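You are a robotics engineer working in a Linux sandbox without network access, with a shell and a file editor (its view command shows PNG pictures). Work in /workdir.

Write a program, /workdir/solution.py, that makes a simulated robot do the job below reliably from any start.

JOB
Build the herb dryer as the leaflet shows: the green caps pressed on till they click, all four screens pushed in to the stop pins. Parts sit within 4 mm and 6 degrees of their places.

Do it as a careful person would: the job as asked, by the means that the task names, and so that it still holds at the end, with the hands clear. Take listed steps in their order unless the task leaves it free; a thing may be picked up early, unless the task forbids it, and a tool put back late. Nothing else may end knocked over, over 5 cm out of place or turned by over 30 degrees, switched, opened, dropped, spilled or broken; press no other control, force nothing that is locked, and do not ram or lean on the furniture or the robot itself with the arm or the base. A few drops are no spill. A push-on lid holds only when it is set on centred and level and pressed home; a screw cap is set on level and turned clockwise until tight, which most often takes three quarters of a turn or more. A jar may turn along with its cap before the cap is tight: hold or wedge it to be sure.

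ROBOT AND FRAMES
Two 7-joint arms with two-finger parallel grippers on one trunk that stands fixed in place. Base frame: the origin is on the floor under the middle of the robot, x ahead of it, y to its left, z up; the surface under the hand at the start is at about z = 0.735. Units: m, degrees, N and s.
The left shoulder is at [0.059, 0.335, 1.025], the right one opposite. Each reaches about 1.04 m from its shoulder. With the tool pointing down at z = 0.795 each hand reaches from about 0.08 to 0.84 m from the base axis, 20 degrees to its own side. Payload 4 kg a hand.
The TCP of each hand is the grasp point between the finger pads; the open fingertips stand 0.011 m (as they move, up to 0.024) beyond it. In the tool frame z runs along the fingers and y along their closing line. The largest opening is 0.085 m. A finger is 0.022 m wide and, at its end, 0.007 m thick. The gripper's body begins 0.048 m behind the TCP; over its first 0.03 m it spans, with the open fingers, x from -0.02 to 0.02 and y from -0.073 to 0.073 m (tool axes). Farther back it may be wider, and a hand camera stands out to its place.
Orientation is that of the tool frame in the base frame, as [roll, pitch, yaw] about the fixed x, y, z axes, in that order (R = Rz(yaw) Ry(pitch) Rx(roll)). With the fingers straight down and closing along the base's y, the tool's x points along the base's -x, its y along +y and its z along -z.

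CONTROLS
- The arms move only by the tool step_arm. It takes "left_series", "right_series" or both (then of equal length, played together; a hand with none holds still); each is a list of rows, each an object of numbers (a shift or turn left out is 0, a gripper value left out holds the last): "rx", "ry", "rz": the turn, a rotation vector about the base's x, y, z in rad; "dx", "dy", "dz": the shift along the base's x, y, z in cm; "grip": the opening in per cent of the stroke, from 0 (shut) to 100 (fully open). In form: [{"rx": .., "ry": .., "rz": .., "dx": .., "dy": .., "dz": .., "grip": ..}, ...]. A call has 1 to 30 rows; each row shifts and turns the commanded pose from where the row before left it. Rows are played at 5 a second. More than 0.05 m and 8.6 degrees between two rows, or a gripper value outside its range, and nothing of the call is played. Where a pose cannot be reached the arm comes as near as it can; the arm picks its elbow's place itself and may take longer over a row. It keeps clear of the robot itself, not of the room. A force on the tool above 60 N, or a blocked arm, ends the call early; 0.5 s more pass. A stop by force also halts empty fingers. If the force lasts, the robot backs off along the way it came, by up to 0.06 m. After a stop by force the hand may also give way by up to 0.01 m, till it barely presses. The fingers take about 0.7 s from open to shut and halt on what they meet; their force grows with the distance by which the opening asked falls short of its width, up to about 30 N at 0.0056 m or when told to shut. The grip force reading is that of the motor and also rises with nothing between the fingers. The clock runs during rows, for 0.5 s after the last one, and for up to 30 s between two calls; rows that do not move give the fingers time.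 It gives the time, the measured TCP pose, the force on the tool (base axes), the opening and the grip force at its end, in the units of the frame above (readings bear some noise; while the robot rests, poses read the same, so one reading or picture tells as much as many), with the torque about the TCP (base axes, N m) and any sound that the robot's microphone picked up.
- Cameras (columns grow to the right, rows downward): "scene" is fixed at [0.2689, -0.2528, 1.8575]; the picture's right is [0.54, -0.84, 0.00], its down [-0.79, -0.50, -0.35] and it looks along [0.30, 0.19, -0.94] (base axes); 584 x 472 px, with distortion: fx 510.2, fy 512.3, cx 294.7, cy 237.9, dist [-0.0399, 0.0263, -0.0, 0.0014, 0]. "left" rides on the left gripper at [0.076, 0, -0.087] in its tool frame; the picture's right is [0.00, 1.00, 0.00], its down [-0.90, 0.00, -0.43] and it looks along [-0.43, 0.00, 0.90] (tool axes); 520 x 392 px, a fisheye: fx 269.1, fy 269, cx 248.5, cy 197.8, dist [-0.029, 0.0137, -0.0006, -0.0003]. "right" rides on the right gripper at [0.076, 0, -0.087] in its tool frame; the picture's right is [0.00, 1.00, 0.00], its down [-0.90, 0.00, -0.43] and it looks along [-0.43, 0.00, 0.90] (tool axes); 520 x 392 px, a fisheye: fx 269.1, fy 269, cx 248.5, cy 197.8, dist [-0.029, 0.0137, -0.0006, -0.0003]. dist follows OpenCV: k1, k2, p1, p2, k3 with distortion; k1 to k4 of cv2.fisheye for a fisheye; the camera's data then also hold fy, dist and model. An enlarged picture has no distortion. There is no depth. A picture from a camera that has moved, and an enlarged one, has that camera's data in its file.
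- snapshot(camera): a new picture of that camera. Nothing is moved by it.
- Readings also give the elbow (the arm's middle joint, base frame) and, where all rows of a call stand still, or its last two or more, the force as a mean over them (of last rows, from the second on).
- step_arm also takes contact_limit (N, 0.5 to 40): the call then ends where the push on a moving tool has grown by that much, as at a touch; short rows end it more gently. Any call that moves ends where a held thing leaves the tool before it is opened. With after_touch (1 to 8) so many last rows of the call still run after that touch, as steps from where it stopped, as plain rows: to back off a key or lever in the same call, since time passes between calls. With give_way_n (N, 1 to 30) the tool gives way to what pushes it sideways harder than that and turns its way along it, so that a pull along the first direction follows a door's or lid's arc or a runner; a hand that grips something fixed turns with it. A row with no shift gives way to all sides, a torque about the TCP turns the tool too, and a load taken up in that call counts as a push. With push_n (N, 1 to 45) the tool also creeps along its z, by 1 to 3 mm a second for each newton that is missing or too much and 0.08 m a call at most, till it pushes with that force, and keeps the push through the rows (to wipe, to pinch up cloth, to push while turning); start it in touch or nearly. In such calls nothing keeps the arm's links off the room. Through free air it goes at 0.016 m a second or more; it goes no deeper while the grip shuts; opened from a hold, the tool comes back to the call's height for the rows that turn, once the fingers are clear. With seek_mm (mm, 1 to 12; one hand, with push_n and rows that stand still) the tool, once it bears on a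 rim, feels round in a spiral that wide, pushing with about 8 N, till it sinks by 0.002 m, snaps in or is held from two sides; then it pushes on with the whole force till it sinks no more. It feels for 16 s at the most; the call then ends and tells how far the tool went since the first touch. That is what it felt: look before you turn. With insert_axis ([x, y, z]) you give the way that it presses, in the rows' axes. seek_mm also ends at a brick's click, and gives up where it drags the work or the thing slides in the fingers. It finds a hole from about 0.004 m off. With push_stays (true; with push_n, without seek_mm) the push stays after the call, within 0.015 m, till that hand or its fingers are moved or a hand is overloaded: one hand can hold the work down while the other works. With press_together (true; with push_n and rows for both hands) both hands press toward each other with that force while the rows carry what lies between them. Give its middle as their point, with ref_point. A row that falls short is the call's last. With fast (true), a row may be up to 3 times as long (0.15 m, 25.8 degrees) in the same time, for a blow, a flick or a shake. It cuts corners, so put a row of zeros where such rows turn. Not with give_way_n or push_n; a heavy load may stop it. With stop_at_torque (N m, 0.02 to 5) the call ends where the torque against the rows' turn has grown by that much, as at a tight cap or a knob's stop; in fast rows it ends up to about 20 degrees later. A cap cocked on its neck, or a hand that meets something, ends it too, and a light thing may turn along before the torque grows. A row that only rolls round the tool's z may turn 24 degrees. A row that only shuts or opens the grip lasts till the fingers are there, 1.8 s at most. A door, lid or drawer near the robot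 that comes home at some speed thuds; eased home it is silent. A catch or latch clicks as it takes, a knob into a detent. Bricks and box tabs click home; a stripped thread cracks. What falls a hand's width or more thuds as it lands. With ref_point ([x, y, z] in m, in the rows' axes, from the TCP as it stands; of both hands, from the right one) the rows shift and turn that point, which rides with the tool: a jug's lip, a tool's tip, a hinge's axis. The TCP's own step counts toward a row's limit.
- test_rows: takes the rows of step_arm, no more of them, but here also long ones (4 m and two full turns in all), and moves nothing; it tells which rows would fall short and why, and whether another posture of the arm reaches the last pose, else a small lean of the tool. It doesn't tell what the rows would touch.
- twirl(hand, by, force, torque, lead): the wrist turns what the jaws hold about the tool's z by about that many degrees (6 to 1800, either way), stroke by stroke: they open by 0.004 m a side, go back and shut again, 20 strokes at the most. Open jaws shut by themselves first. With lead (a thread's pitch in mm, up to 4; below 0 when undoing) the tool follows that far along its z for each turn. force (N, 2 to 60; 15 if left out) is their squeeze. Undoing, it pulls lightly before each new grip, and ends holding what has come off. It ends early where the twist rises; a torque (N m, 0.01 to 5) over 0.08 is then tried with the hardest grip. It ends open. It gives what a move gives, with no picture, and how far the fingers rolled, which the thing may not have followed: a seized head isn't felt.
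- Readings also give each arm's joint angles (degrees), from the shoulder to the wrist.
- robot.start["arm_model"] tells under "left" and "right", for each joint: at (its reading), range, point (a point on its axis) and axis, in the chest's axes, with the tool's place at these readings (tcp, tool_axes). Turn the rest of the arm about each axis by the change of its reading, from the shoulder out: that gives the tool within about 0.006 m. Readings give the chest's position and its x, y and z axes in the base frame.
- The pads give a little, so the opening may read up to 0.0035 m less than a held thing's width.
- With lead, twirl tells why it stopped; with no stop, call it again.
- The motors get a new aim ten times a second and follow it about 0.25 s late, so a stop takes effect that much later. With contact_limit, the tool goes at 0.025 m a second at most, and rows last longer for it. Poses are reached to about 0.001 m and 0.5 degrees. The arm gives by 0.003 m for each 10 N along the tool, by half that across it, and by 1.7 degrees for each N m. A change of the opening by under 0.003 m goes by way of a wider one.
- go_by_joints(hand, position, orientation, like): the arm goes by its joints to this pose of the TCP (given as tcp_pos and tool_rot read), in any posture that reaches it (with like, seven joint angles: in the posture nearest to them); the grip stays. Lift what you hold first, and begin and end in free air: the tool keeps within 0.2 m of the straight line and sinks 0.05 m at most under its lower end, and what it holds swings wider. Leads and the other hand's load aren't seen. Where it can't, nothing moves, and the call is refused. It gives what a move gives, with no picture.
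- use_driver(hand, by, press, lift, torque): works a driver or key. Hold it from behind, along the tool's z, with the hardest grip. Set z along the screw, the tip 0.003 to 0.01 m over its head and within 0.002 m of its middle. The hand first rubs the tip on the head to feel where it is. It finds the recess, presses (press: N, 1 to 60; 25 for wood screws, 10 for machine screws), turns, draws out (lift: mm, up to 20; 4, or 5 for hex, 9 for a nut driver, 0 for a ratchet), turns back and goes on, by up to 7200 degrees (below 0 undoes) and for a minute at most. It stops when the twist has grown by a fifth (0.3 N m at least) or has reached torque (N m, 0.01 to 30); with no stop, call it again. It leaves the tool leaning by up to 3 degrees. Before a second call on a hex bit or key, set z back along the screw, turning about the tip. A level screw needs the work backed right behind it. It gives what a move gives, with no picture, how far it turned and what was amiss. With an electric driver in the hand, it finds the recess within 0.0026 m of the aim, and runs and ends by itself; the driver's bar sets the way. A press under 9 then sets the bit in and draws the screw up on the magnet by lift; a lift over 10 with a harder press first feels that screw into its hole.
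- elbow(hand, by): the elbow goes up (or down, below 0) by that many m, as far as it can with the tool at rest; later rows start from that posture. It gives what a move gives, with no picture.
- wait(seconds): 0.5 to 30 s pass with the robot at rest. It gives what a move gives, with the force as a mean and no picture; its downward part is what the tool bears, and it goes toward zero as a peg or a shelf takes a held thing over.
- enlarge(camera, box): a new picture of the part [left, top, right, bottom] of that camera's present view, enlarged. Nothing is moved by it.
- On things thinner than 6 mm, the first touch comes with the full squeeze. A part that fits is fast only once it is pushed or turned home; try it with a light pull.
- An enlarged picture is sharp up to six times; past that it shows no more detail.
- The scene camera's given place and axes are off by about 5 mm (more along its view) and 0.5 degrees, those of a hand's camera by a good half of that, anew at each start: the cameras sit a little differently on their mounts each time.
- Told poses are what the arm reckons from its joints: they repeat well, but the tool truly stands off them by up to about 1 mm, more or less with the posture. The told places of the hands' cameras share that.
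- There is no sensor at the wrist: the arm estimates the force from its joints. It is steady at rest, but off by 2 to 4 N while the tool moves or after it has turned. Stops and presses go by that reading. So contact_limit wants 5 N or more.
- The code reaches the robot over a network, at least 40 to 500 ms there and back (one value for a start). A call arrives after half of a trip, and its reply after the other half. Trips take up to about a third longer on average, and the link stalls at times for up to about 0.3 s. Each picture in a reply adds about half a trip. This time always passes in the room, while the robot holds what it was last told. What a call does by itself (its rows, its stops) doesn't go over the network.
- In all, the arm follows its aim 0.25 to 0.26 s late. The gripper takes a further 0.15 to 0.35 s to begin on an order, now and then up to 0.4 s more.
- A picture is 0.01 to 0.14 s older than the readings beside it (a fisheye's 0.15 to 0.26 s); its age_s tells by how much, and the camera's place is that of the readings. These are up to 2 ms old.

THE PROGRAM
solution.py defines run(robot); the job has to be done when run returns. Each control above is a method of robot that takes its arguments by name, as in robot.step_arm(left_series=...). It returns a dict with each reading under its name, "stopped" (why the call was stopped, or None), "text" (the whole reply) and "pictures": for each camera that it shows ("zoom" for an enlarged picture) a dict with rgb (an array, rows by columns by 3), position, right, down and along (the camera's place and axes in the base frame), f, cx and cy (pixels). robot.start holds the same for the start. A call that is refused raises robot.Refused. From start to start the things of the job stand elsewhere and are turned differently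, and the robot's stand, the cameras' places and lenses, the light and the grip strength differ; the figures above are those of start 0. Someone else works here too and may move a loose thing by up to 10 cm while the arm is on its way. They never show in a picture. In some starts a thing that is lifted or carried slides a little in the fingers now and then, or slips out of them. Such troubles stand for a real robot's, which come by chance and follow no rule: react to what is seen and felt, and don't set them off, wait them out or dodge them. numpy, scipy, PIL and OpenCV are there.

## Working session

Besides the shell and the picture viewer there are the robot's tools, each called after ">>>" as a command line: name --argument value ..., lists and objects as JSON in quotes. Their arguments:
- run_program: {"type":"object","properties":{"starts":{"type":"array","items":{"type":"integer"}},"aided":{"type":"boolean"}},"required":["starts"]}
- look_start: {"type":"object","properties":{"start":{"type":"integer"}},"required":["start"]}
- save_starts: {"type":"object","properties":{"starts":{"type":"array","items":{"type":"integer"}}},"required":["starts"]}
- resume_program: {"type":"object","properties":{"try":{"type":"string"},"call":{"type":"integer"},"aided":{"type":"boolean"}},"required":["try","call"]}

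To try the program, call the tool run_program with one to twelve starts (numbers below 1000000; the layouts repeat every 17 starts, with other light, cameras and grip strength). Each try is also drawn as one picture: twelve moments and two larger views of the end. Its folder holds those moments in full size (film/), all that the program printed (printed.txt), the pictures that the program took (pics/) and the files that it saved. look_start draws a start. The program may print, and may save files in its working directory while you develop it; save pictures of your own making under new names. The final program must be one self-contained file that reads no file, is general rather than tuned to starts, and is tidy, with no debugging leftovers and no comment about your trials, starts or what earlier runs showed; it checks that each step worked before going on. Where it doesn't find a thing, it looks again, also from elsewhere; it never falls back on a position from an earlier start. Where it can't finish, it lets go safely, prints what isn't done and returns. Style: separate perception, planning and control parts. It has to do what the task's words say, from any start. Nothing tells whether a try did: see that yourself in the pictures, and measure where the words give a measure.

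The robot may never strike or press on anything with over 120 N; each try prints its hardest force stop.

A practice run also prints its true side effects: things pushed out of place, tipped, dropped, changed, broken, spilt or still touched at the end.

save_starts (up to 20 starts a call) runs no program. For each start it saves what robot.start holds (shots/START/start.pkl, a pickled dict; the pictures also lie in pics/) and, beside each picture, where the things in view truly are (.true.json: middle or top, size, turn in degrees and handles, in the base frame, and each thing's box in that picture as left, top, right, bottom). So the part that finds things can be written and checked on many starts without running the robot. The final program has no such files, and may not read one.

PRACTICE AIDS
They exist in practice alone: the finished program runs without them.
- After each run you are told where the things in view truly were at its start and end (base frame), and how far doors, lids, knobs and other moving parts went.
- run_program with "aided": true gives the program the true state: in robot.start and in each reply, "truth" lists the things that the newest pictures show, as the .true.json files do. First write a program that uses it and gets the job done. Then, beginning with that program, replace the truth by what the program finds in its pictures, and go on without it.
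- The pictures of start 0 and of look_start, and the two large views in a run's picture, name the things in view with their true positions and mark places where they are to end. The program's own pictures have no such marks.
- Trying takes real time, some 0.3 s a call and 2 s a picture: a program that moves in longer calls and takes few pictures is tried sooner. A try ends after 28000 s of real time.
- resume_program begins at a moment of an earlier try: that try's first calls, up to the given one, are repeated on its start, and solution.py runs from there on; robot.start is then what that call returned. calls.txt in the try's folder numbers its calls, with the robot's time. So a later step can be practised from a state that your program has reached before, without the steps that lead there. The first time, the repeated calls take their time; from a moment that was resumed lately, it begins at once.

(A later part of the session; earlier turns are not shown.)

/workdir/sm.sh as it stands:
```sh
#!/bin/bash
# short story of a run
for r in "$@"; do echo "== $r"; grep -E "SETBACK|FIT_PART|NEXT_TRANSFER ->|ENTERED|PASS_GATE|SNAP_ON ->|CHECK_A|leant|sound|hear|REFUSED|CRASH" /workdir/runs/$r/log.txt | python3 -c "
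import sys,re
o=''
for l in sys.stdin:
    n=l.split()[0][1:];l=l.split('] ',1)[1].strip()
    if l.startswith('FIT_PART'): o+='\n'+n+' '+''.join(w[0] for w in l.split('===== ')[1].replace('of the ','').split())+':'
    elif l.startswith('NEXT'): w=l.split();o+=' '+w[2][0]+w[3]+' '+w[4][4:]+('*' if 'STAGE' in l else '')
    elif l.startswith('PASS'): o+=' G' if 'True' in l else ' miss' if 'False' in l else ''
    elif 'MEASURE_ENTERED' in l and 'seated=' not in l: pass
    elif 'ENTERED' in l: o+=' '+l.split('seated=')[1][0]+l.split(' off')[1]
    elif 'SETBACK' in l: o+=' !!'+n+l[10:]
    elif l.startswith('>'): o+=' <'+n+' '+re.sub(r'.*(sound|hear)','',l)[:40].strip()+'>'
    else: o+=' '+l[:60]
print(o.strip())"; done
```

>>> run_program --starts '[63,64,65,66,67,68,69,70,71,72,74,76]'

```text
start 63: the program ran to its end; ended at 1804 s after 977 calls; force stops 0; side effects: none; picture: runs/024_start63/film.png
truly, at the start (base frame, m): side frame middle [0.581, 0.349, 0.837], turned -90.0 degrees; top rail middle [0.451, 0.016, 0.75], turned -90.0 degrees; stop pin middle [0.467, 0.357, 0.839], turned -90.0 degrees; side frame middle [0.581, -0.318, 0.837], turned 90.0 degrees; top rail middle [0.372, -0.001, 0.75], turned -110.0 degrees; stop pin middle [0.465, -0.325, 0.839], turned -90.0 degrees; gauze screen middle [0.434, 0.231, 0.752], turned -90.0 degrees; gauze screen middle [0.434, -0.199, 0.752], turned -90.0 degrees; gauze screen middle [0.588, 0.231, 0.752], turned -90.0 degrees; gauze screen middle [0.588, -0.199, 0.752], turned -90.0 degrees; green cap middle [0.392, 0.461, 0.744], turned 76.0 degrees; green cap middle [0.524, -0.451, 0.744], turned 80.0 degrees; green cap middle [0.344, 0.123, 0.744], turned 23.0 degrees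; green cap middle [0.529, -0.498, 0.744], turned -20.0 degrees; dryer base middle [0.571, 0.016, 0.757], turned -90.0 degrees; dryer work board middle [0.511, 0.016, 0.762], turned -90.0 degrees
truly, at the end (base frame, m): side frame middle [0.58, 0.093, 0.845], turned -93.0 degrees; top rail middle [0.625, 0.015, 0.923], turned -93.0 degrees; stop pin middle [0.628, 0.051, 0.85], turned -168.0 degrees; side frame middle [0.572, -0.059, 0.845], turned 87.0 degrees; top rail middle [0.528, 0.019, 0.923], turned -93.0 degrees; stop pin middle [0.624, -0.021, 0.849], turned -124.0 degrees; gauze screen middle [0.56, 0.018, 0.788], turned -93.0 degrees; gauze screen middle [0.56, 0.018, 0.82], turned -92.0 degrees; gauze screen middle [0.559, 0.018, 0.852], turned -92.0 degrees; gauze screen middle [0.561, 0.017, 0.884], turned -93.0 degrees; green cap middle [0.533, 0.1, 0.938], turned 45.0 degrees; green cap middle [0.62, -0.066, 0.938], turned 167.0 degrees; green cap middle [0.628, 0.095, 0.938], turned 110.0 degrees; green cap middle [0.524, -0.061, 0.938], turned 38.0 degrees
The herb dryer is built.
calls 977 clock 1804 real 3946 cpu 501

start 64: the program ran to its end; ended at 2240 s after 1061 calls; force stops 0; side effects: none; picture: runs/024_start64/film.png
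truly, at the start (base frame, m): side frame middle [0.531, 0.399, 0.837], turned -90.0 degrees; top rail middle [0.401, 0.066, 0.75], turned -90.0 degrees; stop pin middle [0.417, 0.407, 0.839], turned -90.0 degrees; side frame middle [0.531, -0.268, 0.837], turned 90.0 degrees; top rail middle [0.322, 0.068, 0.75], turned -93.0 degrees; stop pin middle [0.415, -0.275, 0.839], turned -90.0 degrees; gauze screen middle [0.384, 0.281, 0.752], turned -90.0 degrees; gauze screen middle [0.384, -0.149, 0.752], turned -90.0 degrees; gauze screen middle [0.538, 0.281, 0.752], turned -90.0 degrees; gauze screen middle [0.538, -0.149, 0.752], turned -90.0 degrees; green cap middle [0.336, 0.462, 0.753], turned -175.0 degrees; green cap middle [0.313, -0.399, 0.744], turned 37.0 degrees; green cap middle [0.585, 0.525, 0.744], turned -135.0 degrees; green cap middle [0.629, -0.307, 0.746], turned -141.0 degrees; dryer base middle [0.521, 0.066, 0.757], turned -90.0 degrees; dryer work board middle [0.461, 0.066, 0.762], turned -90.0 degrees
truly, at the end (base frame, m): side frame middle [0.521, 0.142, 0.845], turned -90.0 degrees; top rail middle [0.569, 0.066, 0.923], turned -90.0 degrees; stop pin middle [0.571, 0.102, 0.849], turned 175.0 degrees; side frame middle [0.521, -0.01, 0.845], turned 90.0 degrees; top rail middle [0.474, 0.066, 0.923], turned -90.0 degrees; stop pin middle [0.571, 0.03, 0.849], turned 14.0 degrees; gauze screen middle [0.505, 0.065, 0.788], turned -90.0 degrees; gauze screen middle [0.505, 0.066, 0.82], turned -90.0 degrees; gauze screen middle [0.505, 0.066, 0.852], turned -90.0 degrees; gauze screen middle [0.505, 0.066, 0.884], turned -90.0 degrees; green cap middle [0.473, 0.147, 0.938], turned -175.0 degrees; green cap middle [0.569, -0.015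, 0.938], turned -174.0 degrees; green cap middle [0.569, 0.146, 0.938], turned 180.0 degrees; green cap middle [0.473, -0.015, 0.938], turned 40.0 degrees
solution.py:2584: UserWarning: Gimbal lock detected. Setting third angle to zero since it is not possible to uniquely determine all angles.
  if after: _log(name.upper(), '->', after(s, r, *a))
The herb dryer is built.
calls 1060 clock 2240 real 5068 cpu 649

start 65: the program ran to its end; ended at 1973 s after 966 calls; force stops 0; side effects: none; picture: runs/024_start65/film.png
truly, at the start (base frame, m): side frame middle [0.531, 0.299, 0.837], turned -90.0 degrees; top rail middle [0.401, -0.034, 0.75], turned -90.0 degrees; stop pin middle [0.417, 0.307, 0.839], turned -90.0 degrees; side frame middle [0.531, -0.368, 0.837], turned 90.0 degrees; top rail middle [0.346, -0.034, 0.75], turned -90.0 degrees; stop pin middle [0.415, -0.375, 0.839], turned -90.0 degrees; gauze screen middle [0.384, 0.181, 0.752], turned -90.0 degrees; gauze screen middle [0.384, -0.249, 0.752], turned -90.0 degrees; gauze screen middle [0.643, 0.153, 0.749], turned 2.0 degrees; gauze screen middle [0.538, -0.249, 0.752], turned -90.0 degrees; green cap middle [0.533, 0.169, 0.753], turned 77.0 degrees; green cap middle [0.287, -0.188, 0.744], turned -42.0 degrees; green cap middle [0.421, 0.442, 0.744], turned -17.0 degrees; green cap middle [0.504, -0.407, 0.753], turned 158.0 degrees; dryer base middle [0.521, -0.034, 0.757], turned -90.0 degrees; dryer work board middle [0.461, -0.034, 0.762], turned -90.0 degrees
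truly, at the end (base frame, m): side frame middle [0.521, 0.042, 0.845], turned -90.0 degrees; top rail middle [0.57, -0.034, 0.923], turned -90.0 degrees; stop pin middle [0.571, 0.002, 0.85], turned -177.0 degrees; side frame middle [0.521, -0.11, 0.845], turned 90.0 degrees; top rail middle [0.474, -0.035, 0.923], turned -90.0 degrees; stop pin middle [0.571, -0.07, 0.85], turned -136.0 degrees; gauze screen middle [0.505, -0.035, 0.788], turned -90.0 degrees; gauze screen middle [0.505, -0.034, 0.82], turned -90.0 degrees; gauze screen middle [0.506, -0.034, 0.884], turned -90.0 degrees; gauze screen middle [0.505, -0.034, 0.852], turned -90.0 degrees; green cap middle [0.473, 0.046, 0.938], turned 67.0 degrees; green cap middle [0.569, -0.115, 0.938], turned -42.0 degrees; green cap middle [0.569, 0.046, 0.938], turned -17.0 degrees; green cap middle [0.473, -0.115, 0.938], turned -140.0 degrees
truly, parts that move: door lever turns from 0 (shut) to 40 (open) degrees: -0 at the start, -0 to -0 on the way, -0 at the end
front rail: the top rail is not where it was
The herb dryer is built.
calls 966 clock 1973 real 4410 cpu 529

start 66: the program ran to its end; ended at 1696 s after 880 calls; force stops 0; side effects: none; picture: runs/024_start66/film.png
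truly, at the start (base frame, m): side frame middle [0.581, 0.299, 0.837], turned -90.0 degrees; top rail middle [0.451, -0.034, 0.75], turned -90.0 degrees; stop pin middle [0.467, 0.307, 0.839], turned -90.0 degrees; side frame middle [0.581, -0.368, 0.837], turned 90.0 degrees; top rail middle [0.396, -0.034, 0.75], turned -90.0 degrees; stop pin middle [0.465, -0.375, 0.839], turned -90.0 degrees; gauze screen middle [0.434, 0.181, 0.752], turned -90.0 degrees; gauze screen middle [0.434, -0.249, 0.752], turned -90.0 degrees; gauze screen middle [0.588, 0.181, 0.752], turned -90.0 degrees; gauze screen middle [0.588, -0.249, 0.752], turned -90.0 degrees; green cap middle [0.411, 0.427, 0.744], turned -14.0 degrees; green cap middle [0.719, -0.438, 0.744], turned -23.0 degrees; green cap middle [0.363, 0.324, 0.753], turned 12.0 degrees; green cap middle [0.363, -0.359, 0.753], turned -109.0 degrees; dryer work board middle [0.511, -0.034, 0.762], turned -90.0 degrees; dryer base middle [0.571, -0.034, 0.757], turned -90.0 degrees
truly, at the end (base frame, m): side frame middle [0.571, 0.042, 0.845], turned -90.0 degrees; top rail middle [0.619, -0.034, 0.923], turned -90.0 degrees; stop pin middle [0.621, 0.002, 0.849], turned -179.0 degrees; side frame middle [0.571, -0.11, 0.845], turned 90.0 degrees; top rail middle [0.523, -0.034, 0.923], turned -90.0 degrees; stop pin middle [0.621, -0.068, 0.849], turned 15.0 degrees; gauze screen middle [0.555, -0.034, 0.788], turned -90.0 degrees; gauze screen middle [0.555, -0.034, 0.82], turned -90.0 degrees; gauze screen middle [0.555, -0.034, 0.852], turned -90.0 degrees; gauze screen middle [0.555, -0.034, 0.884], turned -90.0 degrees; green cap middle [0.523, 0.046, 0.938], turned -59.0 degrees; green cap middle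 [0.619, -0.115, 0.938], turned -8.0 degrees; green cap middle [0.619, 0.046, 0.938], turned -77.0 degrees; green cap middle [0.523, -0.115, 0.938], turned -35.0 degrees
The herb dryer is built.
calls 880 clock 1696 real 3951 cpu 528

start 67: the program ran to its end; ended at 1876 s after 943 calls; force stops 0; side effects: none; picture: runs/024_start67/film.png
truly, at the start (base frame, m): side frame middle [0.531, 0.249, 0.837], turned -90.0 degrees; top rail middle [0.401, -0.084, 0.75], turned -90.0 degrees; stop pin middle [0.417, 0.257, 0.839], turned -90.0 degrees; side frame middle [0.531, -0.418, 0.837], turned 90.0 degrees; top rail middle [0.346, -0.084, 0.75], turned -90.0 degrees; stop pin middle [0.415, -0.425, 0.839], turned -90.0 degrees; gauze screen middle [0.384, 0.131, 0.752], turned -90.0 degrees; gauze screen middle [0.384, -0.299, 0.752], turned -90.0 degrees; gauze screen middle [0.538, 0.131, 0.752], turned -90.0 degrees; gauze screen middle [0.538, -0.299, 0.752], turned -90.0 degrees; green cap middle [0.64, 0.097, 0.744], turned -83.0 degrees; green cap middle [0.471, -0.535, 0.744], turned 82.0 degrees; green cap middle [0.644, 0.293, 0.744], turned -30.0 degrees; green cap middle [0.366, -0.593, 0.744], turned -66.0 degrees; dryer base middle [0.521, -0.084, 0.757], turned -90.0 degrees; dryer work board middle [0.461, -0.084, 0.762], turned -90.0 degrees
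truly, at the end (base frame, m): side frame middle [0.521, -0.008, 0.845], turned -90.0 degrees; top rail middle [0.57, -0.085, 0.923], turned -90.0 degrees; stop pin middle [0.571, -0.05, 0.85], turned -64.0 degrees; side frame middle [0.521, -0.16, 0.845], turned 90.0 degrees; top rail middle [0.474, -0.085, 0.923], turned -90.0 degrees; stop pin middle [0.571, -0.12, 0.85], turned -129.0 degrees; gauze screen middle [0.505, -0.085, 0.788], turned -90.0 degrees; gauze screen middle [0.505, -0.084, 0.82], turned -90.0 degrees; gauze screen middle [0.505, -0.084, 0.852], turned -90.0 degrees; gauze screen middle [0.505, -0.084, 0.884], turned -90.0 degrees; green cap middle [0.473, -0.004, 0.938], turned -82.0 degrees; green cap middle [0.569, -0.004, 0.938], turned 26.0 degrees; green cap middle [0.473, -0.165, 0.938], turned 9.0 degrees
truly, parts that move: door lever turns from 0 (shut) to 40 (open) degrees: -0 at the start, -0 to -0 on the way, -0 at the end
solution.py:2584: UserWarning: Gimbal lock detected. Setting third angle to zero since it is not possible to uniquely determine all angles.
  if after: _log(name.upper(), '->', after(s, r, *a))
The herb dryer is built.
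calls 943 clock 1876 real 4108 cpu 486

start 68: the program ran to its end; ended at 1837 s after 924 calls; force stops 0; side effects: none; picture: runs/024_start68/film.png
truly, at the start (base frame, m): side frame middle [0.631, 0.249, 0.837], turned -90.0 degrees; top rail middle [0.501, -0.084, 0.75], turned -90.0 degrees; stop pin middle [0.517, 0.257, 0.839], turned -90.0 degrees; side frame middle [0.631, -0.418, 0.837], turned 90.0 degrees; top rail middle [0.446, -0.084, 0.75], turned -90.0 degrees; stop pin middle [0.515, -0.425, 0.839], turned -90.0 degrees; gauze screen middle [0.484, 0.131, 0.752], turned -90.0 degrees; gauze screen middle [0.468, -0.283, 0.752], turned 9.0 degrees; gauze screen middle [0.638, 0.131, 0.752], turned -90.0 degrees; gauze screen middle [0.638, -0.299, 0.752], turned -90.0 degrees; green cap middle [0.574, 0.289, 0.753], turned 154.0 degrees; green cap middle [0.563, -0.517, 0.744], turned 58.0 degrees; green cap middle [0.703, 0.354, 0.744], turned 142.0 degrees; green cap middle [0.41, -0.546, 0.744], turned -94.0 degrees; dryer work board middle [0.561, -0.084, 0.762], turned -90.0 degrees; dryer base middle [0.621, -0.084, 0.757], turned -90.0 degrees
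truly, at the end (base frame, m): side frame middle [0.621, -0.008, 0.845], turned -90.0 degrees; top rail middle [0.669, -0.084, 0.923], turned -90.0 degrees; stop pin middle [0.671, -0.05, 0.849], turned 165.0 degrees; side frame middle [0.621, -0.16, 0.845], turned 90.0 degrees; top rail middle [0.572, -0.084, 0.923], turned -90.0 degrees; stop pin middle [0.671, -0.12, 0.849], turned 1.0 degrees; gauze screen middle [0.605, -0.085, 0.788], turned -90.0 degrees; gauze screen middle [0.605, -0.084, 0.884], turned -90.0 degrees; gauze screen middle [0.605, -0.084, 0.852], turned -90.0 degrees; gauze screen middle [0.605, -0.084, 0.82], turned -90.0 degrees; green cap middle [0.573, -0.004, 0.938], turned 3.0 degrees; green cap middle [0.669, -0.165, 0.938], turned 85.0 degrees; green cap middle [0.669, -0.004, 0.938], turned 67.0 degrees; green cap middle [0.573, -0.165, 0.938], turned -19.0 degrees
solution.py:2584: UserWarning: Gimbal lock detected. Setting third angle to zero since it is not possible to uniquely determine all angles.
  if after: _log(name.upper(), '->', after(s, r, *a))
The herb dryer is built.
calls 924 clock 1837 real 4115 cpu 475

start 69: the program ran to its end; ended at 1819 s after 939 calls; force stops 0; side effects: none; picture: runs/024_start69/film.png
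truly, at the start (base frame, m): side frame middle [0.631, 0.349, 0.837], turned -90.0 degrees; top rail middle [0.501, 0.016, 0.75], turned -90.0 degrees; stop pin middle [0.517, 0.357, 0.839], turned -90.0 degrees; side frame middle [0.631, -0.318, 0.837], turned 90.0 degrees; top rail middle [0.446, 0.016, 0.75], turned -90.0 degrees; stop pin middle [0.515, -0.325, 0.839], turned -90.0 degrees; gauze screen middle [0.484, 0.231, 0.752], turned -90.0 degrees; gauze screen middle [0.484, -0.199, 0.752], turned -90.0 degrees; gauze screen middle [0.677, 0.227, 0.752], turned -176.0 degrees; gauze screen middle [0.698, -0.184, 0.752], turned -4.0 degrees; green cap middle [0.568, 0.401, 0.753], turned -118.0 degrees; green cap middle [0.39, -0.163, 0.744], turned 176.0 degrees; green cap middle [0.39, 0.093, 0.744], turned -152.0 degrees; green cap middle [0.505, -0.368, 0.753], turned -107.0 degrees; dryer work board middle [0.561, 0.016, 0.762], turned -90.0 degrees; dryer base middle [0.621, 0.016, 0.757], turned -90.0 degrees
truly, at the end (base frame, m): side frame middle [0.621, 0.092, 0.845], turned -90.0 degrees; top rail middle [0.67, 0.015, 0.923], turned 90.0 degrees; stop pin middle [0.671, 0.05, 0.85], turned 165.0 degrees; side frame middle [0.621, -0.06, 0.845], turned 90.0 degrees; top rail middle [0.573, 0.016, 0.923], turned -90.0 degrees; stop pin middle [0.671, -0.02, 0.85], turned -140.0 degrees; gauze screen middle [0.605, 0.017, 0.788], turned -90.0 degrees; gauze screen middle [0.605, 0.015, 0.82], turned -90.0 degrees; gauze screen middle [0.606, 0.016, 0.884], turned -90.0 degrees; gauze screen middle [0.605, 0.015, 0.852], turned -90.0 degrees; green cap middle [0.573, 0.096, 0.938], turned -103.0 degrees; green cap middle [0.669, -0.065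, 0.938], turned -169.0 degrees; green cap middle [0.669, 0.096, 0.938], turned -55.0 degrees; green cap middle [0.573, -0.065, 0.938], turned -78.0 degrees
screen 3: the screen left the fingers
The herb dryer is built.
calls 938 clock 1819 real 4040 cpu 493

start 70: the program ran to its end; ended at 1921 s after 871 calls; force stops 0; side effects: none; picture: runs/024_start70/film.png
truly, at the start (base frame, m): side frame middle [0.681, 0.349, 0.837], turned -90.0 degrees; top rail middle [0.451, 0.004, 0.745], turned -90.0 degrees; stop pin middle [0.567, 0.357, 0.839], turned -90.0 degrees; side frame middle [0.681, -0.317, 0.837], turned 90.0 degrees; top rail middle [0.496, 0.016, 0.75], turned -90.0 degrees; stop pin middle [0.565, -0.325, 0.839], turned -90.0 degrees; gauze screen middle [0.534, 0.231, 0.752], turned -90.0 degrees; gauze screen middle [0.534, -0.199, 0.752], turned -90.0 degrees; gauze screen middle [0.723, 0.23, 0.752], turned -151.0 degrees; gauze screen middle [0.716, -0.207, 0.752], turned 8.0 degrees; green cap middle [0.668, 0.506, 0.744], turned -170.0 degrees; green cap middle [0.705, -0.374, 0.753], turned -138.0 degrees; green cap middle [0.707, 0.468, 0.744], turned 89.0 degrees; green cap middle [0.622, -0.475, 0.744], turned -94.0 degrees; dryer work board middle [0.611, 0.016, 0.762], turned -90.0 degrees; dryer base middle [0.671, 0.016, 0.757], turned -90.0 degrees
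truly, at the end (base frame, m): side frame middle [0.672, 0.092, 0.845], turned -90.0 degrees; top rail middle [0.624, 0.016, 0.923], turned -90.0 degrees; stop pin middle [0.721, 0.049, 0.849], turned 168.0 degrees; side frame middle [0.672, -0.06, 0.845], turned 90.0 degrees; top rail middle [0.72, 0.016, 0.923], turned 90.0 degrees; stop pin middle [0.721, -0.02, 0.849], turned 17.0 degrees; gauze screen middle [0.655, 0.016, 0.82], turned -90.0 degrees; gauze screen middle [0.655, 0.017, 0.788], turned -90.0 degrees; gauze screen middle [0.654, 0.015, 0.852], turned -90.0 degrees; gauze screen middle [0.656, 0.017, 0.884], turned -90.0 degrees; green cap middle [0.624, 0.097, 0.938], turned 115.0 degrees; green cap middle [0.72, -0.064, 0.938], turned -47.0 degrees; green cap middle [0.72, 0.097, 0.938], turned 89.0 degrees; green cap middle [0.624, -0.065, 0.938], turned -33.0 degrees
The herb dryer is built.
calls 871 clock 1921 real 4258 cpu 520

start 71: the program ran to its end; ended at 2767 s after 1158 calls; force stops 0; side effects: none; picture: runs/024_start71/film.png
truly, at the start (base frame, m): side frame middle [0.481, 0.249, 0.837], turned -90.0 degrees; top rail middle [0.317, -0.105, 0.75], turned -83.0 degrees; stop pin middle [0.367, 0.257, 0.839], turned -90.0 degrees; side frame middle [0.481, -0.417, 0.837], turned 90.0 degrees; top rail middle [0.263, -0.103, 0.75], turned -87.0 degrees; stop pin middle [0.365, -0.425, 0.839], turned -90.0 degrees; gauze screen middle [0.334, 0.131, 0.752], turned -90.0 degrees; gauze screen middle [0.334, -0.299, 0.752], turned -90.0 degrees; gauze screen middle [0.488, 0.131, 0.752], turned -90.0 degrees; gauze screen middle [0.488, -0.299, 0.752], turned -90.0 degrees; green cap middle [0.354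, 0.405, 0.744], turned -153.0 degrees; green cap middle [0.585, -0.539, 0.744], turned 167.0 degrees; green cap middle [0.319, 0.364, 0.744], turned -172.0 degrees; green cap middle [0.489, -0.465, 0.753], turned 132.0 degrees; dryer base middle [0.471, -0.084, 0.757], turned -90.0 degrees; dryer work board middle [0.411, -0.084, 0.762], turned -90.0 degrees
truly, at the end (base frame, m): side frame middle [0.471, -0.008, 0.845], turned -90.0 degrees; top rail middle [0.52, -0.084, 0.923], turned -90.0 degrees; stop pin middle [0.521, -0.049, 0.849], turned 178.0 degrees; side frame middle [0.471, -0.16, 0.845], turned 90.0 degrees; top rail middle [0.423, -0.084, 0.923], turned -90.0 degrees; stop pin middle [0.521, -0.12, 0.849], turned 37.0 degrees; gauze screen middle [0.455, -0.083, 0.82], turned -90.0 degrees; gauze screen middle [0.455, -0.084, 0.788], turned -90.0 degrees; gauze screen middle [0.455, -0.084, 0.852], turned -90.0 degrees; gauze screen middle [0.455, -0.084, 0.884], turned -90.0 degrees; green cap middle [0.423, -0.003, 0.938], turned -111.0 degrees; green cap middle [0.519, -0.164, 0.938], turned -148.0 degrees; green cap middle [0.519, -0.003, 0.938], turned -144.0 degrees; green cap middle [0.423, -0.165, 0.938], turned 143.0 degrees
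right cap of the front rail: no green cap that fits is in sight
screen 2: the screen left the fingers
The herb dryer is built.
calls 1158 clock 2766 real 5590 cpu 618

start 72: the program ran to its end; ended at 1934 s after 991 calls; force stops 0; side effects: none; picture: runs/024_start72/film.png
truly, at the start (base frame, m): side frame middle [0.631, 0.249, 0.837], turned -90.0 degrees; top rail middle [0.507, -0.071, 0.75], turned -95.0 degrees; stop pin middle [0.517, 0.257, 0.839], turned -90.0 degrees; side frame middle [0.631, -0.418, 0.837], turned 90.0 degrees; top rail middle [0.446, -0.084, 0.75], turned -90.0 degrees; stop pin middle [0.515, -0.425, 0.839], turned -90.0 degrees; gauze screen middle [0.484, 0.131, 0.752], turned -90.0 degrees; gauze screen middle [0.47, -0.33, 0.752], turned -174.0 degrees; gauze screen middle [0.638, 0.131, 0.752], turned -90.0 degrees; gauze screen middle [0.66, -0.309, 0.752], turned 162.0 degrees; green cap middle [0.539, 0.296, 0.753], turned -140.0 degrees; green cap middle [0.609, -0.558, 0.744], turned 83.0 degrees; green cap middle [0.428, 0.251, 0.753], turned -90.0 degrees; green cap middle [0.478, -0.54, 0.744], turned -37.0 degrees; dryer work board middle [0.561, -0.084, 0.762], turned -90.0 degrees; dryer base middle [0.621, -0.084, 0.757], turned -90.0 degrees
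truly, at the end (base frame, m): side frame middle [0.621, -0.008, 0.845], turned -90.0 degrees; top rail middle [0.67, -0.084, 0.923], turned -90.0 degrees; stop pin middle [0.671, -0.049, 0.85], turned 165.0 degrees; side frame middle [0.621, -0.16, 0.845], turned 90.0 degrees; top rail middle [0.573, -0.085, 0.923], turned -90.0 degrees; stop pin middle [0.671, -0.119, 0.85], turned 0.0 degrees; gauze screen middle [0.605, -0.085, 0.788], turned -90.0 degrees; gauze screen middle [0.605, -0.083, 0.852], turned -90.0 degrees; gauze screen middle [0.605, -0.085, 0.82], turned -90.0 degrees; gauze screen middle [0.606, -0.084, 0.884], turned -90.0 degrees; green cap middle [0.573, -0.004, 0.938], turned -92.0 degrees; green cap middle [0.669, -0.165, 0.938], turned 177.0 degrees; green cap middle [0.669, -0.004, 0.938], turned -60.0 degrees; green cap middle [0.573, -0.165, 0.938], turned -7.0 degrees
screen 2: the fingers did not close on the screen
The herb dryer is built.
calls 991 clock 1934 real 4254 cpu 501

start 74: the program ran to its end; ended at 1779 s after 921 calls; force stops 0; side effects: none; picture: runs/024_start74/film.png
truly, at the start (base frame, m): side frame middle [0.531, 0.349, 0.837], turned -90.0 degrees; top rail middle [0.401, 0.016, 0.75], turned -90.0 degrees; stop pin middle [0.417, 0.357, 0.839], turned -90.0 degrees; side frame middle [0.531, -0.318, 0.837], turned 90.0 degrees; top rail middle [0.346, 0.016, 0.75], turned -90.0 degrees; stop pin middle [0.415, -0.325, 0.839], turned -90.0 degrees; gauze screen middle [0.384, 0.231, 0.752], turned -90.0 degrees; gauze screen middle [0.384, -0.199, 0.752], turned -90.0 degrees; gauze screen middle [0.538, 0.231, 0.752], turned -90.0 degrees; gauze screen middle [0.538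, -0.199, 0.752], turned -90.0 degrees; green cap middle [0.502, 0.457, 0.744], turned -127.0 degrees; green cap middle [0.362, -0.489, 0.744], turned -9.0 degrees; green cap middle [0.313, 0.129, 0.753], turned -180.0 degrees; green cap middle [0.313, -0.361, 0.753], turned 83.0 degrees; dryer base middle [0.521, 0.016, 0.757], turned -90.0 degrees; dryer work board middle [0.461, 0.016, 0.762], turned -90.0 degrees
truly, at the end (base frame, m): side frame middle [0.522, 0.092, 0.845], turned -90.0 degrees; top rail middle [0.57, 0.016, 0.923], turned -90.0 degrees; stop pin middle [0.571, 0.051, 0.85], turned 165.0 degrees; side frame middle [0.522, -0.06, 0.845], turned 90.0 degrees; top rail middle [0.474, 0.016, 0.923], turned -90.0 degrees; stop pin middle [0.571, -0.019, 0.85], turned -2.0 degrees; gauze screen middle [0.505, 0.016, 0.788], turned -90.0 degrees; gauze screen middle [0.505, 0.017, 0.82], turned -90.0 degrees; gauze screen middle [0.506, 0.017, 0.852], turned -90.0 degrees; gauze screen middle [0.506, 0.016, 0.884], turned -90.0 degrees; green cap middle [0.474, 0.097, 0.938], turned -157.0 degrees; green cap middle [0.57, -0.065, 0.938], turned 65.0 degrees; green cap middle [0.57, 0.097, 0.938], turned 151.0 degrees; green cap middle [0.474, -0.065, 0.938], turned 69.0 degrees
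The herb dryer is built.
calls 921 clock 1779 real 4133 cpu 560

start 76: the program ran to its end; ended at 1818 s after 962 calls; force stops 0; side effects: none; picture: runs/024_start76/film.png
truly, at the start (base frame, m): side frame middle [0.531, 0.199, 0.837], turned -90.0 degrees; top rail middle [0.401, -0.134, 0.75], turned -90.0 degrees; stop pin middle [0.417, 0.207, 0.839], turned -90.0 degrees; side frame middle [0.531, -0.468, 0.837], turned 90.0 degrees; top rail middle [0.291, -0.172, 0.741], turned -88.0 degrees; stop pin middle [0.415, -0.475, 0.839], turned -90.0 degrees; gauze screen middle [0.384, 0.081, 0.752], turned -90.0 degrees; gauze screen middle [0.384, -0.349, 0.752], turned -90.0 degrees; gauze screen middle [0.538, 0.081, 0.752], turned -90.0 degrees; gauze screen middle [0.538, -0.349, 0.752], turned -90.0 degrees; green cap middle [0.315, 0.187, 0.753], turned -86.0 degrees; green cap middle [0.522, -0.547, 0.744], turned -5.0 degrees; green cap middle [0.341, 0.331, 0.744], turned 94.0 degrees; green cap middle [0.286, -0.302, 0.744], turned 25.0 degrees; dryer base middle [0.521, -0.134, 0.757], turned -90.0 degrees; dryer work board middle [0.461, -0.134, 0.762], turned -90.0 degrees
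truly, at the end (base frame, m): side frame middle [0.521, -0.058, 0.845], turned -90.0 degrees; top rail middle [0.57, -0.134, 0.923], turned -90.0 degrees; stop pin middle [0.571, -0.099, 0.849], turned 165.0 degrees; side frame middle [0.521, -0.21, 0.845], turned 90.0 degrees; top rail middle [0.474, -0.134, 0.923], turned -90.0 degrees; stop pin middle [0.571, -0.169, 0.85], turned 15.0 degrees; gauze screen middle [0.505, -0.134, 0.788], turned -90.0 degrees; gauze screen middle [0.505, -0.135, 0.82], turned -90.0 degrees; gauze screen middle [0.506, -0.135, 0.852], turned -90.0 degrees; gauze screen middle [0.505, -0.135, 0.884], turned -90.0 degrees; green cap middle [0.473, -0.054, 0.938], turned 168.0 degrees; green cap middle [0.57, -0.215, 0.938], turned -178.0 degrees; green cap middle [0.569, -0.054, 0.938], turned 169.0 degrees; green cap middle [0.474, -0.215, 0.938], turned -35.0 degrees
The herb dryer is built.
calls 962 clock 1818 real 4108 cpu 509
```

```bash
cd /workdir; for r in runs/024_*; do echo "$r snaps $(grep -o 'heard:.*' $r/log.txt | grep -o snap | wc -l) pops $(grep -o 'heard:.*' $r/log.txt | grep -o pop | wc -l) other: $(grep -o 'heard: [a-z]*' $r/log.txt | grep -v -E 'snap|pop' | tr '\n' ' ') miss $(grep -c 'PASS_GATE -> False' $r/log.txt) reopened $(sed -n '/CHECK_ASS/,$p' $r/log.txt | grep -c FIT_PART) follow $(grep 'FOLLOW_DRYER ->' $r/log.txt | awk '{printf "%s ",$5}')"; done; ./sm.sh 024_start63 024_start71 024_start72 | cut -c1-420; ls runs/024_start67/film
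```

```text
runs/024_start63 snaps 4 pops 0 other:  miss 0 reopened 3 follow 0.80 0.77 0.70 0.73 0.61 0.55 
runs/024_start64 snaps 4 pops 0 other:  miss 2 reopened 4 follow 0.83 0.86 0.75 0.78 0.62 0.43 
runs/024_start65 snaps 4 pops 0 other:  miss 1 reopened 1 follow 0.81 0.67 0.81 0.80 0.78 0.71 0.61 
runs/024_start66 snaps 4 pops 0 other:  miss 0 reopened 2 follow 0.87 0.77 0.69 0.74 0.61 0.60 
runs/024_start67 snaps 4 pops 0 other:  miss 0 reopened 1 follow 0.86 0.84 0.76 0.80 0.66 0.63 
runs/024_start68 snaps 4 pops 0 other:  miss 0 reopened 1 follow 0.93 0.90 0.79 0.88 0.75 0.67 
runs/024_start69 snaps 4 pops 0 other:  miss 0 reopened 2 follow 0.90 0.87 0.84 0.61 0.74 0.78 0.69 
runs/024_start70 snaps 4 pops 0 other:  miss 0 reopened 0 follow 0.83 0.79 0.68 0.79 0.75 0.62 
runs/024_start71 snaps 4 pops 0 other:  miss 0 reopened 2 follow 0.90 0.68 0.85 0.64 0.83 0.80 0.71 0.63 
runs/024_start72 snaps 4 pops 0 other:  miss 0 reopened 2 follow 0.93 0.86 0.68 0.74 0.77 0.65 0.54 
runs/024_start74 snaps 4 pops 0 other:  miss 0 reopened 1 follow 0.83 0.67 0.72 0.41 0.68 0.60 
runs/024_start76 snaps 4 pops 0 other:  miss 0 reopened 0 follow 0.87 0.84 0.85 0.86 0.82 0.59 
== 024_start63
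58 rsf: r1/-0>0/-0 462 G T(0.3 0.7 0.0)(-0.1 -0.1 -0.0)
112 lsf: l1/-0>0/-0 462 G T(0.8 0.2 0.4)(0.1 0.1 0.1)
165 rr: l0/-90>0/-91 210 G G T(0.8 -0.8 -0.2)(0.3 -0.4 0.1)
235 fr: l0/-111>0/-90 210 G G T(0.2 -0.4 0.3)(0.2 -1.0 0.3)
307 rcrr: r15v/60>15v/150 263 G <344 d: snap> SNAP_ON -> right cap of the rear rail True
347 lcrr: l15v/0>15v/90 263 G <384 d: snap> SNAP_ON -> left cap of the rear rail True
387 rcfr: r0/60>0/120 286 G <429 d: snap> SNAP_ON -> right cap of the front rail True
432 lcfr: l0/15>0/-15 286 G <472 d: snap> SNAP_ON -> left cap of the front rail True
475 rsp: r29v/-88>30v/-120 306 G G T(-1.3 -1.4 -0.2)(-0.3 -0.5 0.0)
542 lsp: l29v/-90>30v/-165 306 G G T(-0.9 1.0 0.5)(0.1 -0.0 -0.0)
613 s1: r30v/180>30v/180 169 G T(0.5 0.2 0.5)(0.0 0.1 0.2)UNSEEN T(-0.8 -1.0 0.7)(-0.0 0.2 0.2)
684 s2: l30v/180>30v/180 169 G T(-0.8 -0.0 0.2)(-0.9 -0.2 -1.6)
736 s3: l15^/-0>15^/-2 195 G T(1.8 0.2 0.4)(-0.6 0.1 -0.4)
786 s4: l30^/-0>30^/-2 169 G T(2.1 -1.9 0.9)(-0.4 -0.0 -0.4) CHECK_ASSEMBLY
855 lcfr: T(0.2 0.2 0.0)(0.2 -1.0 0.0)
868 s1: T(-1.2 -1.4 -0.2)(-0.1 0.2 0.2)
880 s2: F(-3.5 1.7 0.2)(0.0 -0.4 0.5) F(-2.7 -0.8 0.2)(0.2 -0.1 0.1) F(-2.3 -1.1 0.0)(-0.0 -0.1 -0.1) T(-0.3 0.4 0.1)(0.2 0.3 0.5)
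== 024_start71
59 rsf: r1/-0>0/0 462 G T(0.2 0.6 0.8)(-1.2 0.1 -0.1)
111 lsf: l1/0>0/0 462 G T(0.1 -0.2 0.6)(0.2 0.0 -0.2)
166 rr: r15v/97>15v/90 168 G G T(0.7 0.5 -0.1)(-0.1 -0.9 -0.1)
231 fr: r15v/93>15v/90 168 G G T(0.6 0.1 -0.0)(-0.1 -1.2 0.2)
301 rcrr: r0/-90>0/-45 286 G SNAP_ON -> right cap of the rear rail False G SNAP_ON -> right cap of the front rail False G SNAP_ON -> left cap of the front rail False G SNAP_ON -> left cap of the rear rail False
435 rcrr: r0/-90>0/-45 286 G <470 d: snap> SNAP_ON -> right cap of the rear rail True
473 lcrr: l15v/31>15v/60 263 G <515 d: snap> SNAP_ON -> left cap of the rear rail True
518 rcfr: l15v/15>15v/60 263 G SNAP_ON -> right cap of the front rail False G <582 d: snap> SNAP_ON -> left cap of the front rail True
585 rcfr: !!585 fit_part no green cap that fits is in sight
611 rcfr: r0/-120>0/-75 286 G <647 d: snap stopped in row 8 (right hand): t> SNAP_ON -> right cap of the front rail True
651 rsp: r14^/-164>15^/-45 305 G G T(0.1 0.0 0.6)(-0.2 0.1 0.0)
714 lsp: l29v/-90>30v/180 306 G G T(-1.1 0.2 -0.0)(0.4 -0.2 0.0)
784 s1: r0/180>0/90 252* l30v/90>30v/-180 169 G T(1.3 -0.4 -0.1)(0.3 0.2 0.3)
869 s2: r15^/0>15^/0 118 !!896 fit_part the screen left the fingers
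922 s2: l0/-173>0/-90 280* l30v/-90>30v/-180 191 G T(1.8 0.8 0.2)(-0.0 -0.0 -0.3)
994 s3: l15^/0>15^/0 247 G T(1.1 -0.4 0.3)(-0.8 -0.3 -0.3)
1049 s4: l30^/0>30^/0 191 G T(1.8 -0.2 0.2)(-0.5 -0.3 -0.3) CHECK_ASSEMBLY
1124 lcfr: T(-0.3 0.2 0.2)(-0.7 0.8 0.0)
1135 s1: T(0.3 0.5 -0.2)(0.1 0.0 0.1)
== 024_start72
53 rsf: r1/-0>0/-0 462 G T(-0.1 0.9 0.9)(0.1 0.1 -0.1)
109 lsf: l1/-0>0/-0 462 G T(0.1 -0.4 0.5)(0.1 0.1 -0.0)
164 rr: r0/85>0/90 210 G G T(0.6 -1.0 -0.4)(0.0 -0.4 0.3)
237 fr: r0/90>0/90 210 G G T(-0.4 -0.8 -0.1)(0.1 -0.5 -0.0)
309 rcrr: r15v/59>15v/150 263 G <349 d: snap> SNAP_ON -> right cap of the rear rail True
352 lcrr: l30v/45>30v/105 203 G SNAP_ON -> left cap of the rear rail False G <418 d: snap> SNAP_ON -> left cap of the front rail True
421 lcrr: l15v/105>15v/135 263 G <460 d: snap> SNAP_ON -> left cap of the rear rail True
463 rcfr: r0/120>0/150 286 G <506 d: snap> SNAP_ON -> right cap of the front rail True
509 rsp: r29v/74>30v/165 306 G G T(0.1 -0.3 -0.2)(-0.4 -1.5 0.0)
576 lsp: l29v/-92>30v/165 306 G G T(-1.9 -0.5 0.6)(0.2 -0.5 -0.0)
645 s1: r30v/180>30v/180 169 G T(0.3 -0.2 0.8)(0.1 0.3 0.0)UNSEEN T(1.4 -1.0 0.3)(0.1 -0.1 -0.2)
711 s2: l15^/-0>15^/-0 118 !!733 pick the fingers did not close on the screen
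752 s2: l15^/1>15^/-0 118 G T(1.7 -0.5 0.9)(-0.2 -0.1 0.0)
807 s3: r15^/-85>15^/-0 247 G T(2.1 0.4 0.2)(0.1 -0.1 -0.3)
862 s4: r0/-108>0/30 280* l30v/-150>30v/180 169 G T(2.6 0.5 -0.9)(0.2 0.7 0.0) CHECK_ASSEMBLY
960 s1: T(1.5 -0.8 -0.5)(0.2 0.0 -0.1)
972 s3: T(0.6 0.6 0.1)(0.0 0.1 -0.4)
00_0s.png
01_52s.png
02_95s.png
03_183s.png
04_286s.png
05_446s.png
06_619s.png
07_852s.png
08_1052s.png
09_1302s.png
10_1524s.png
11_1876s.png
```

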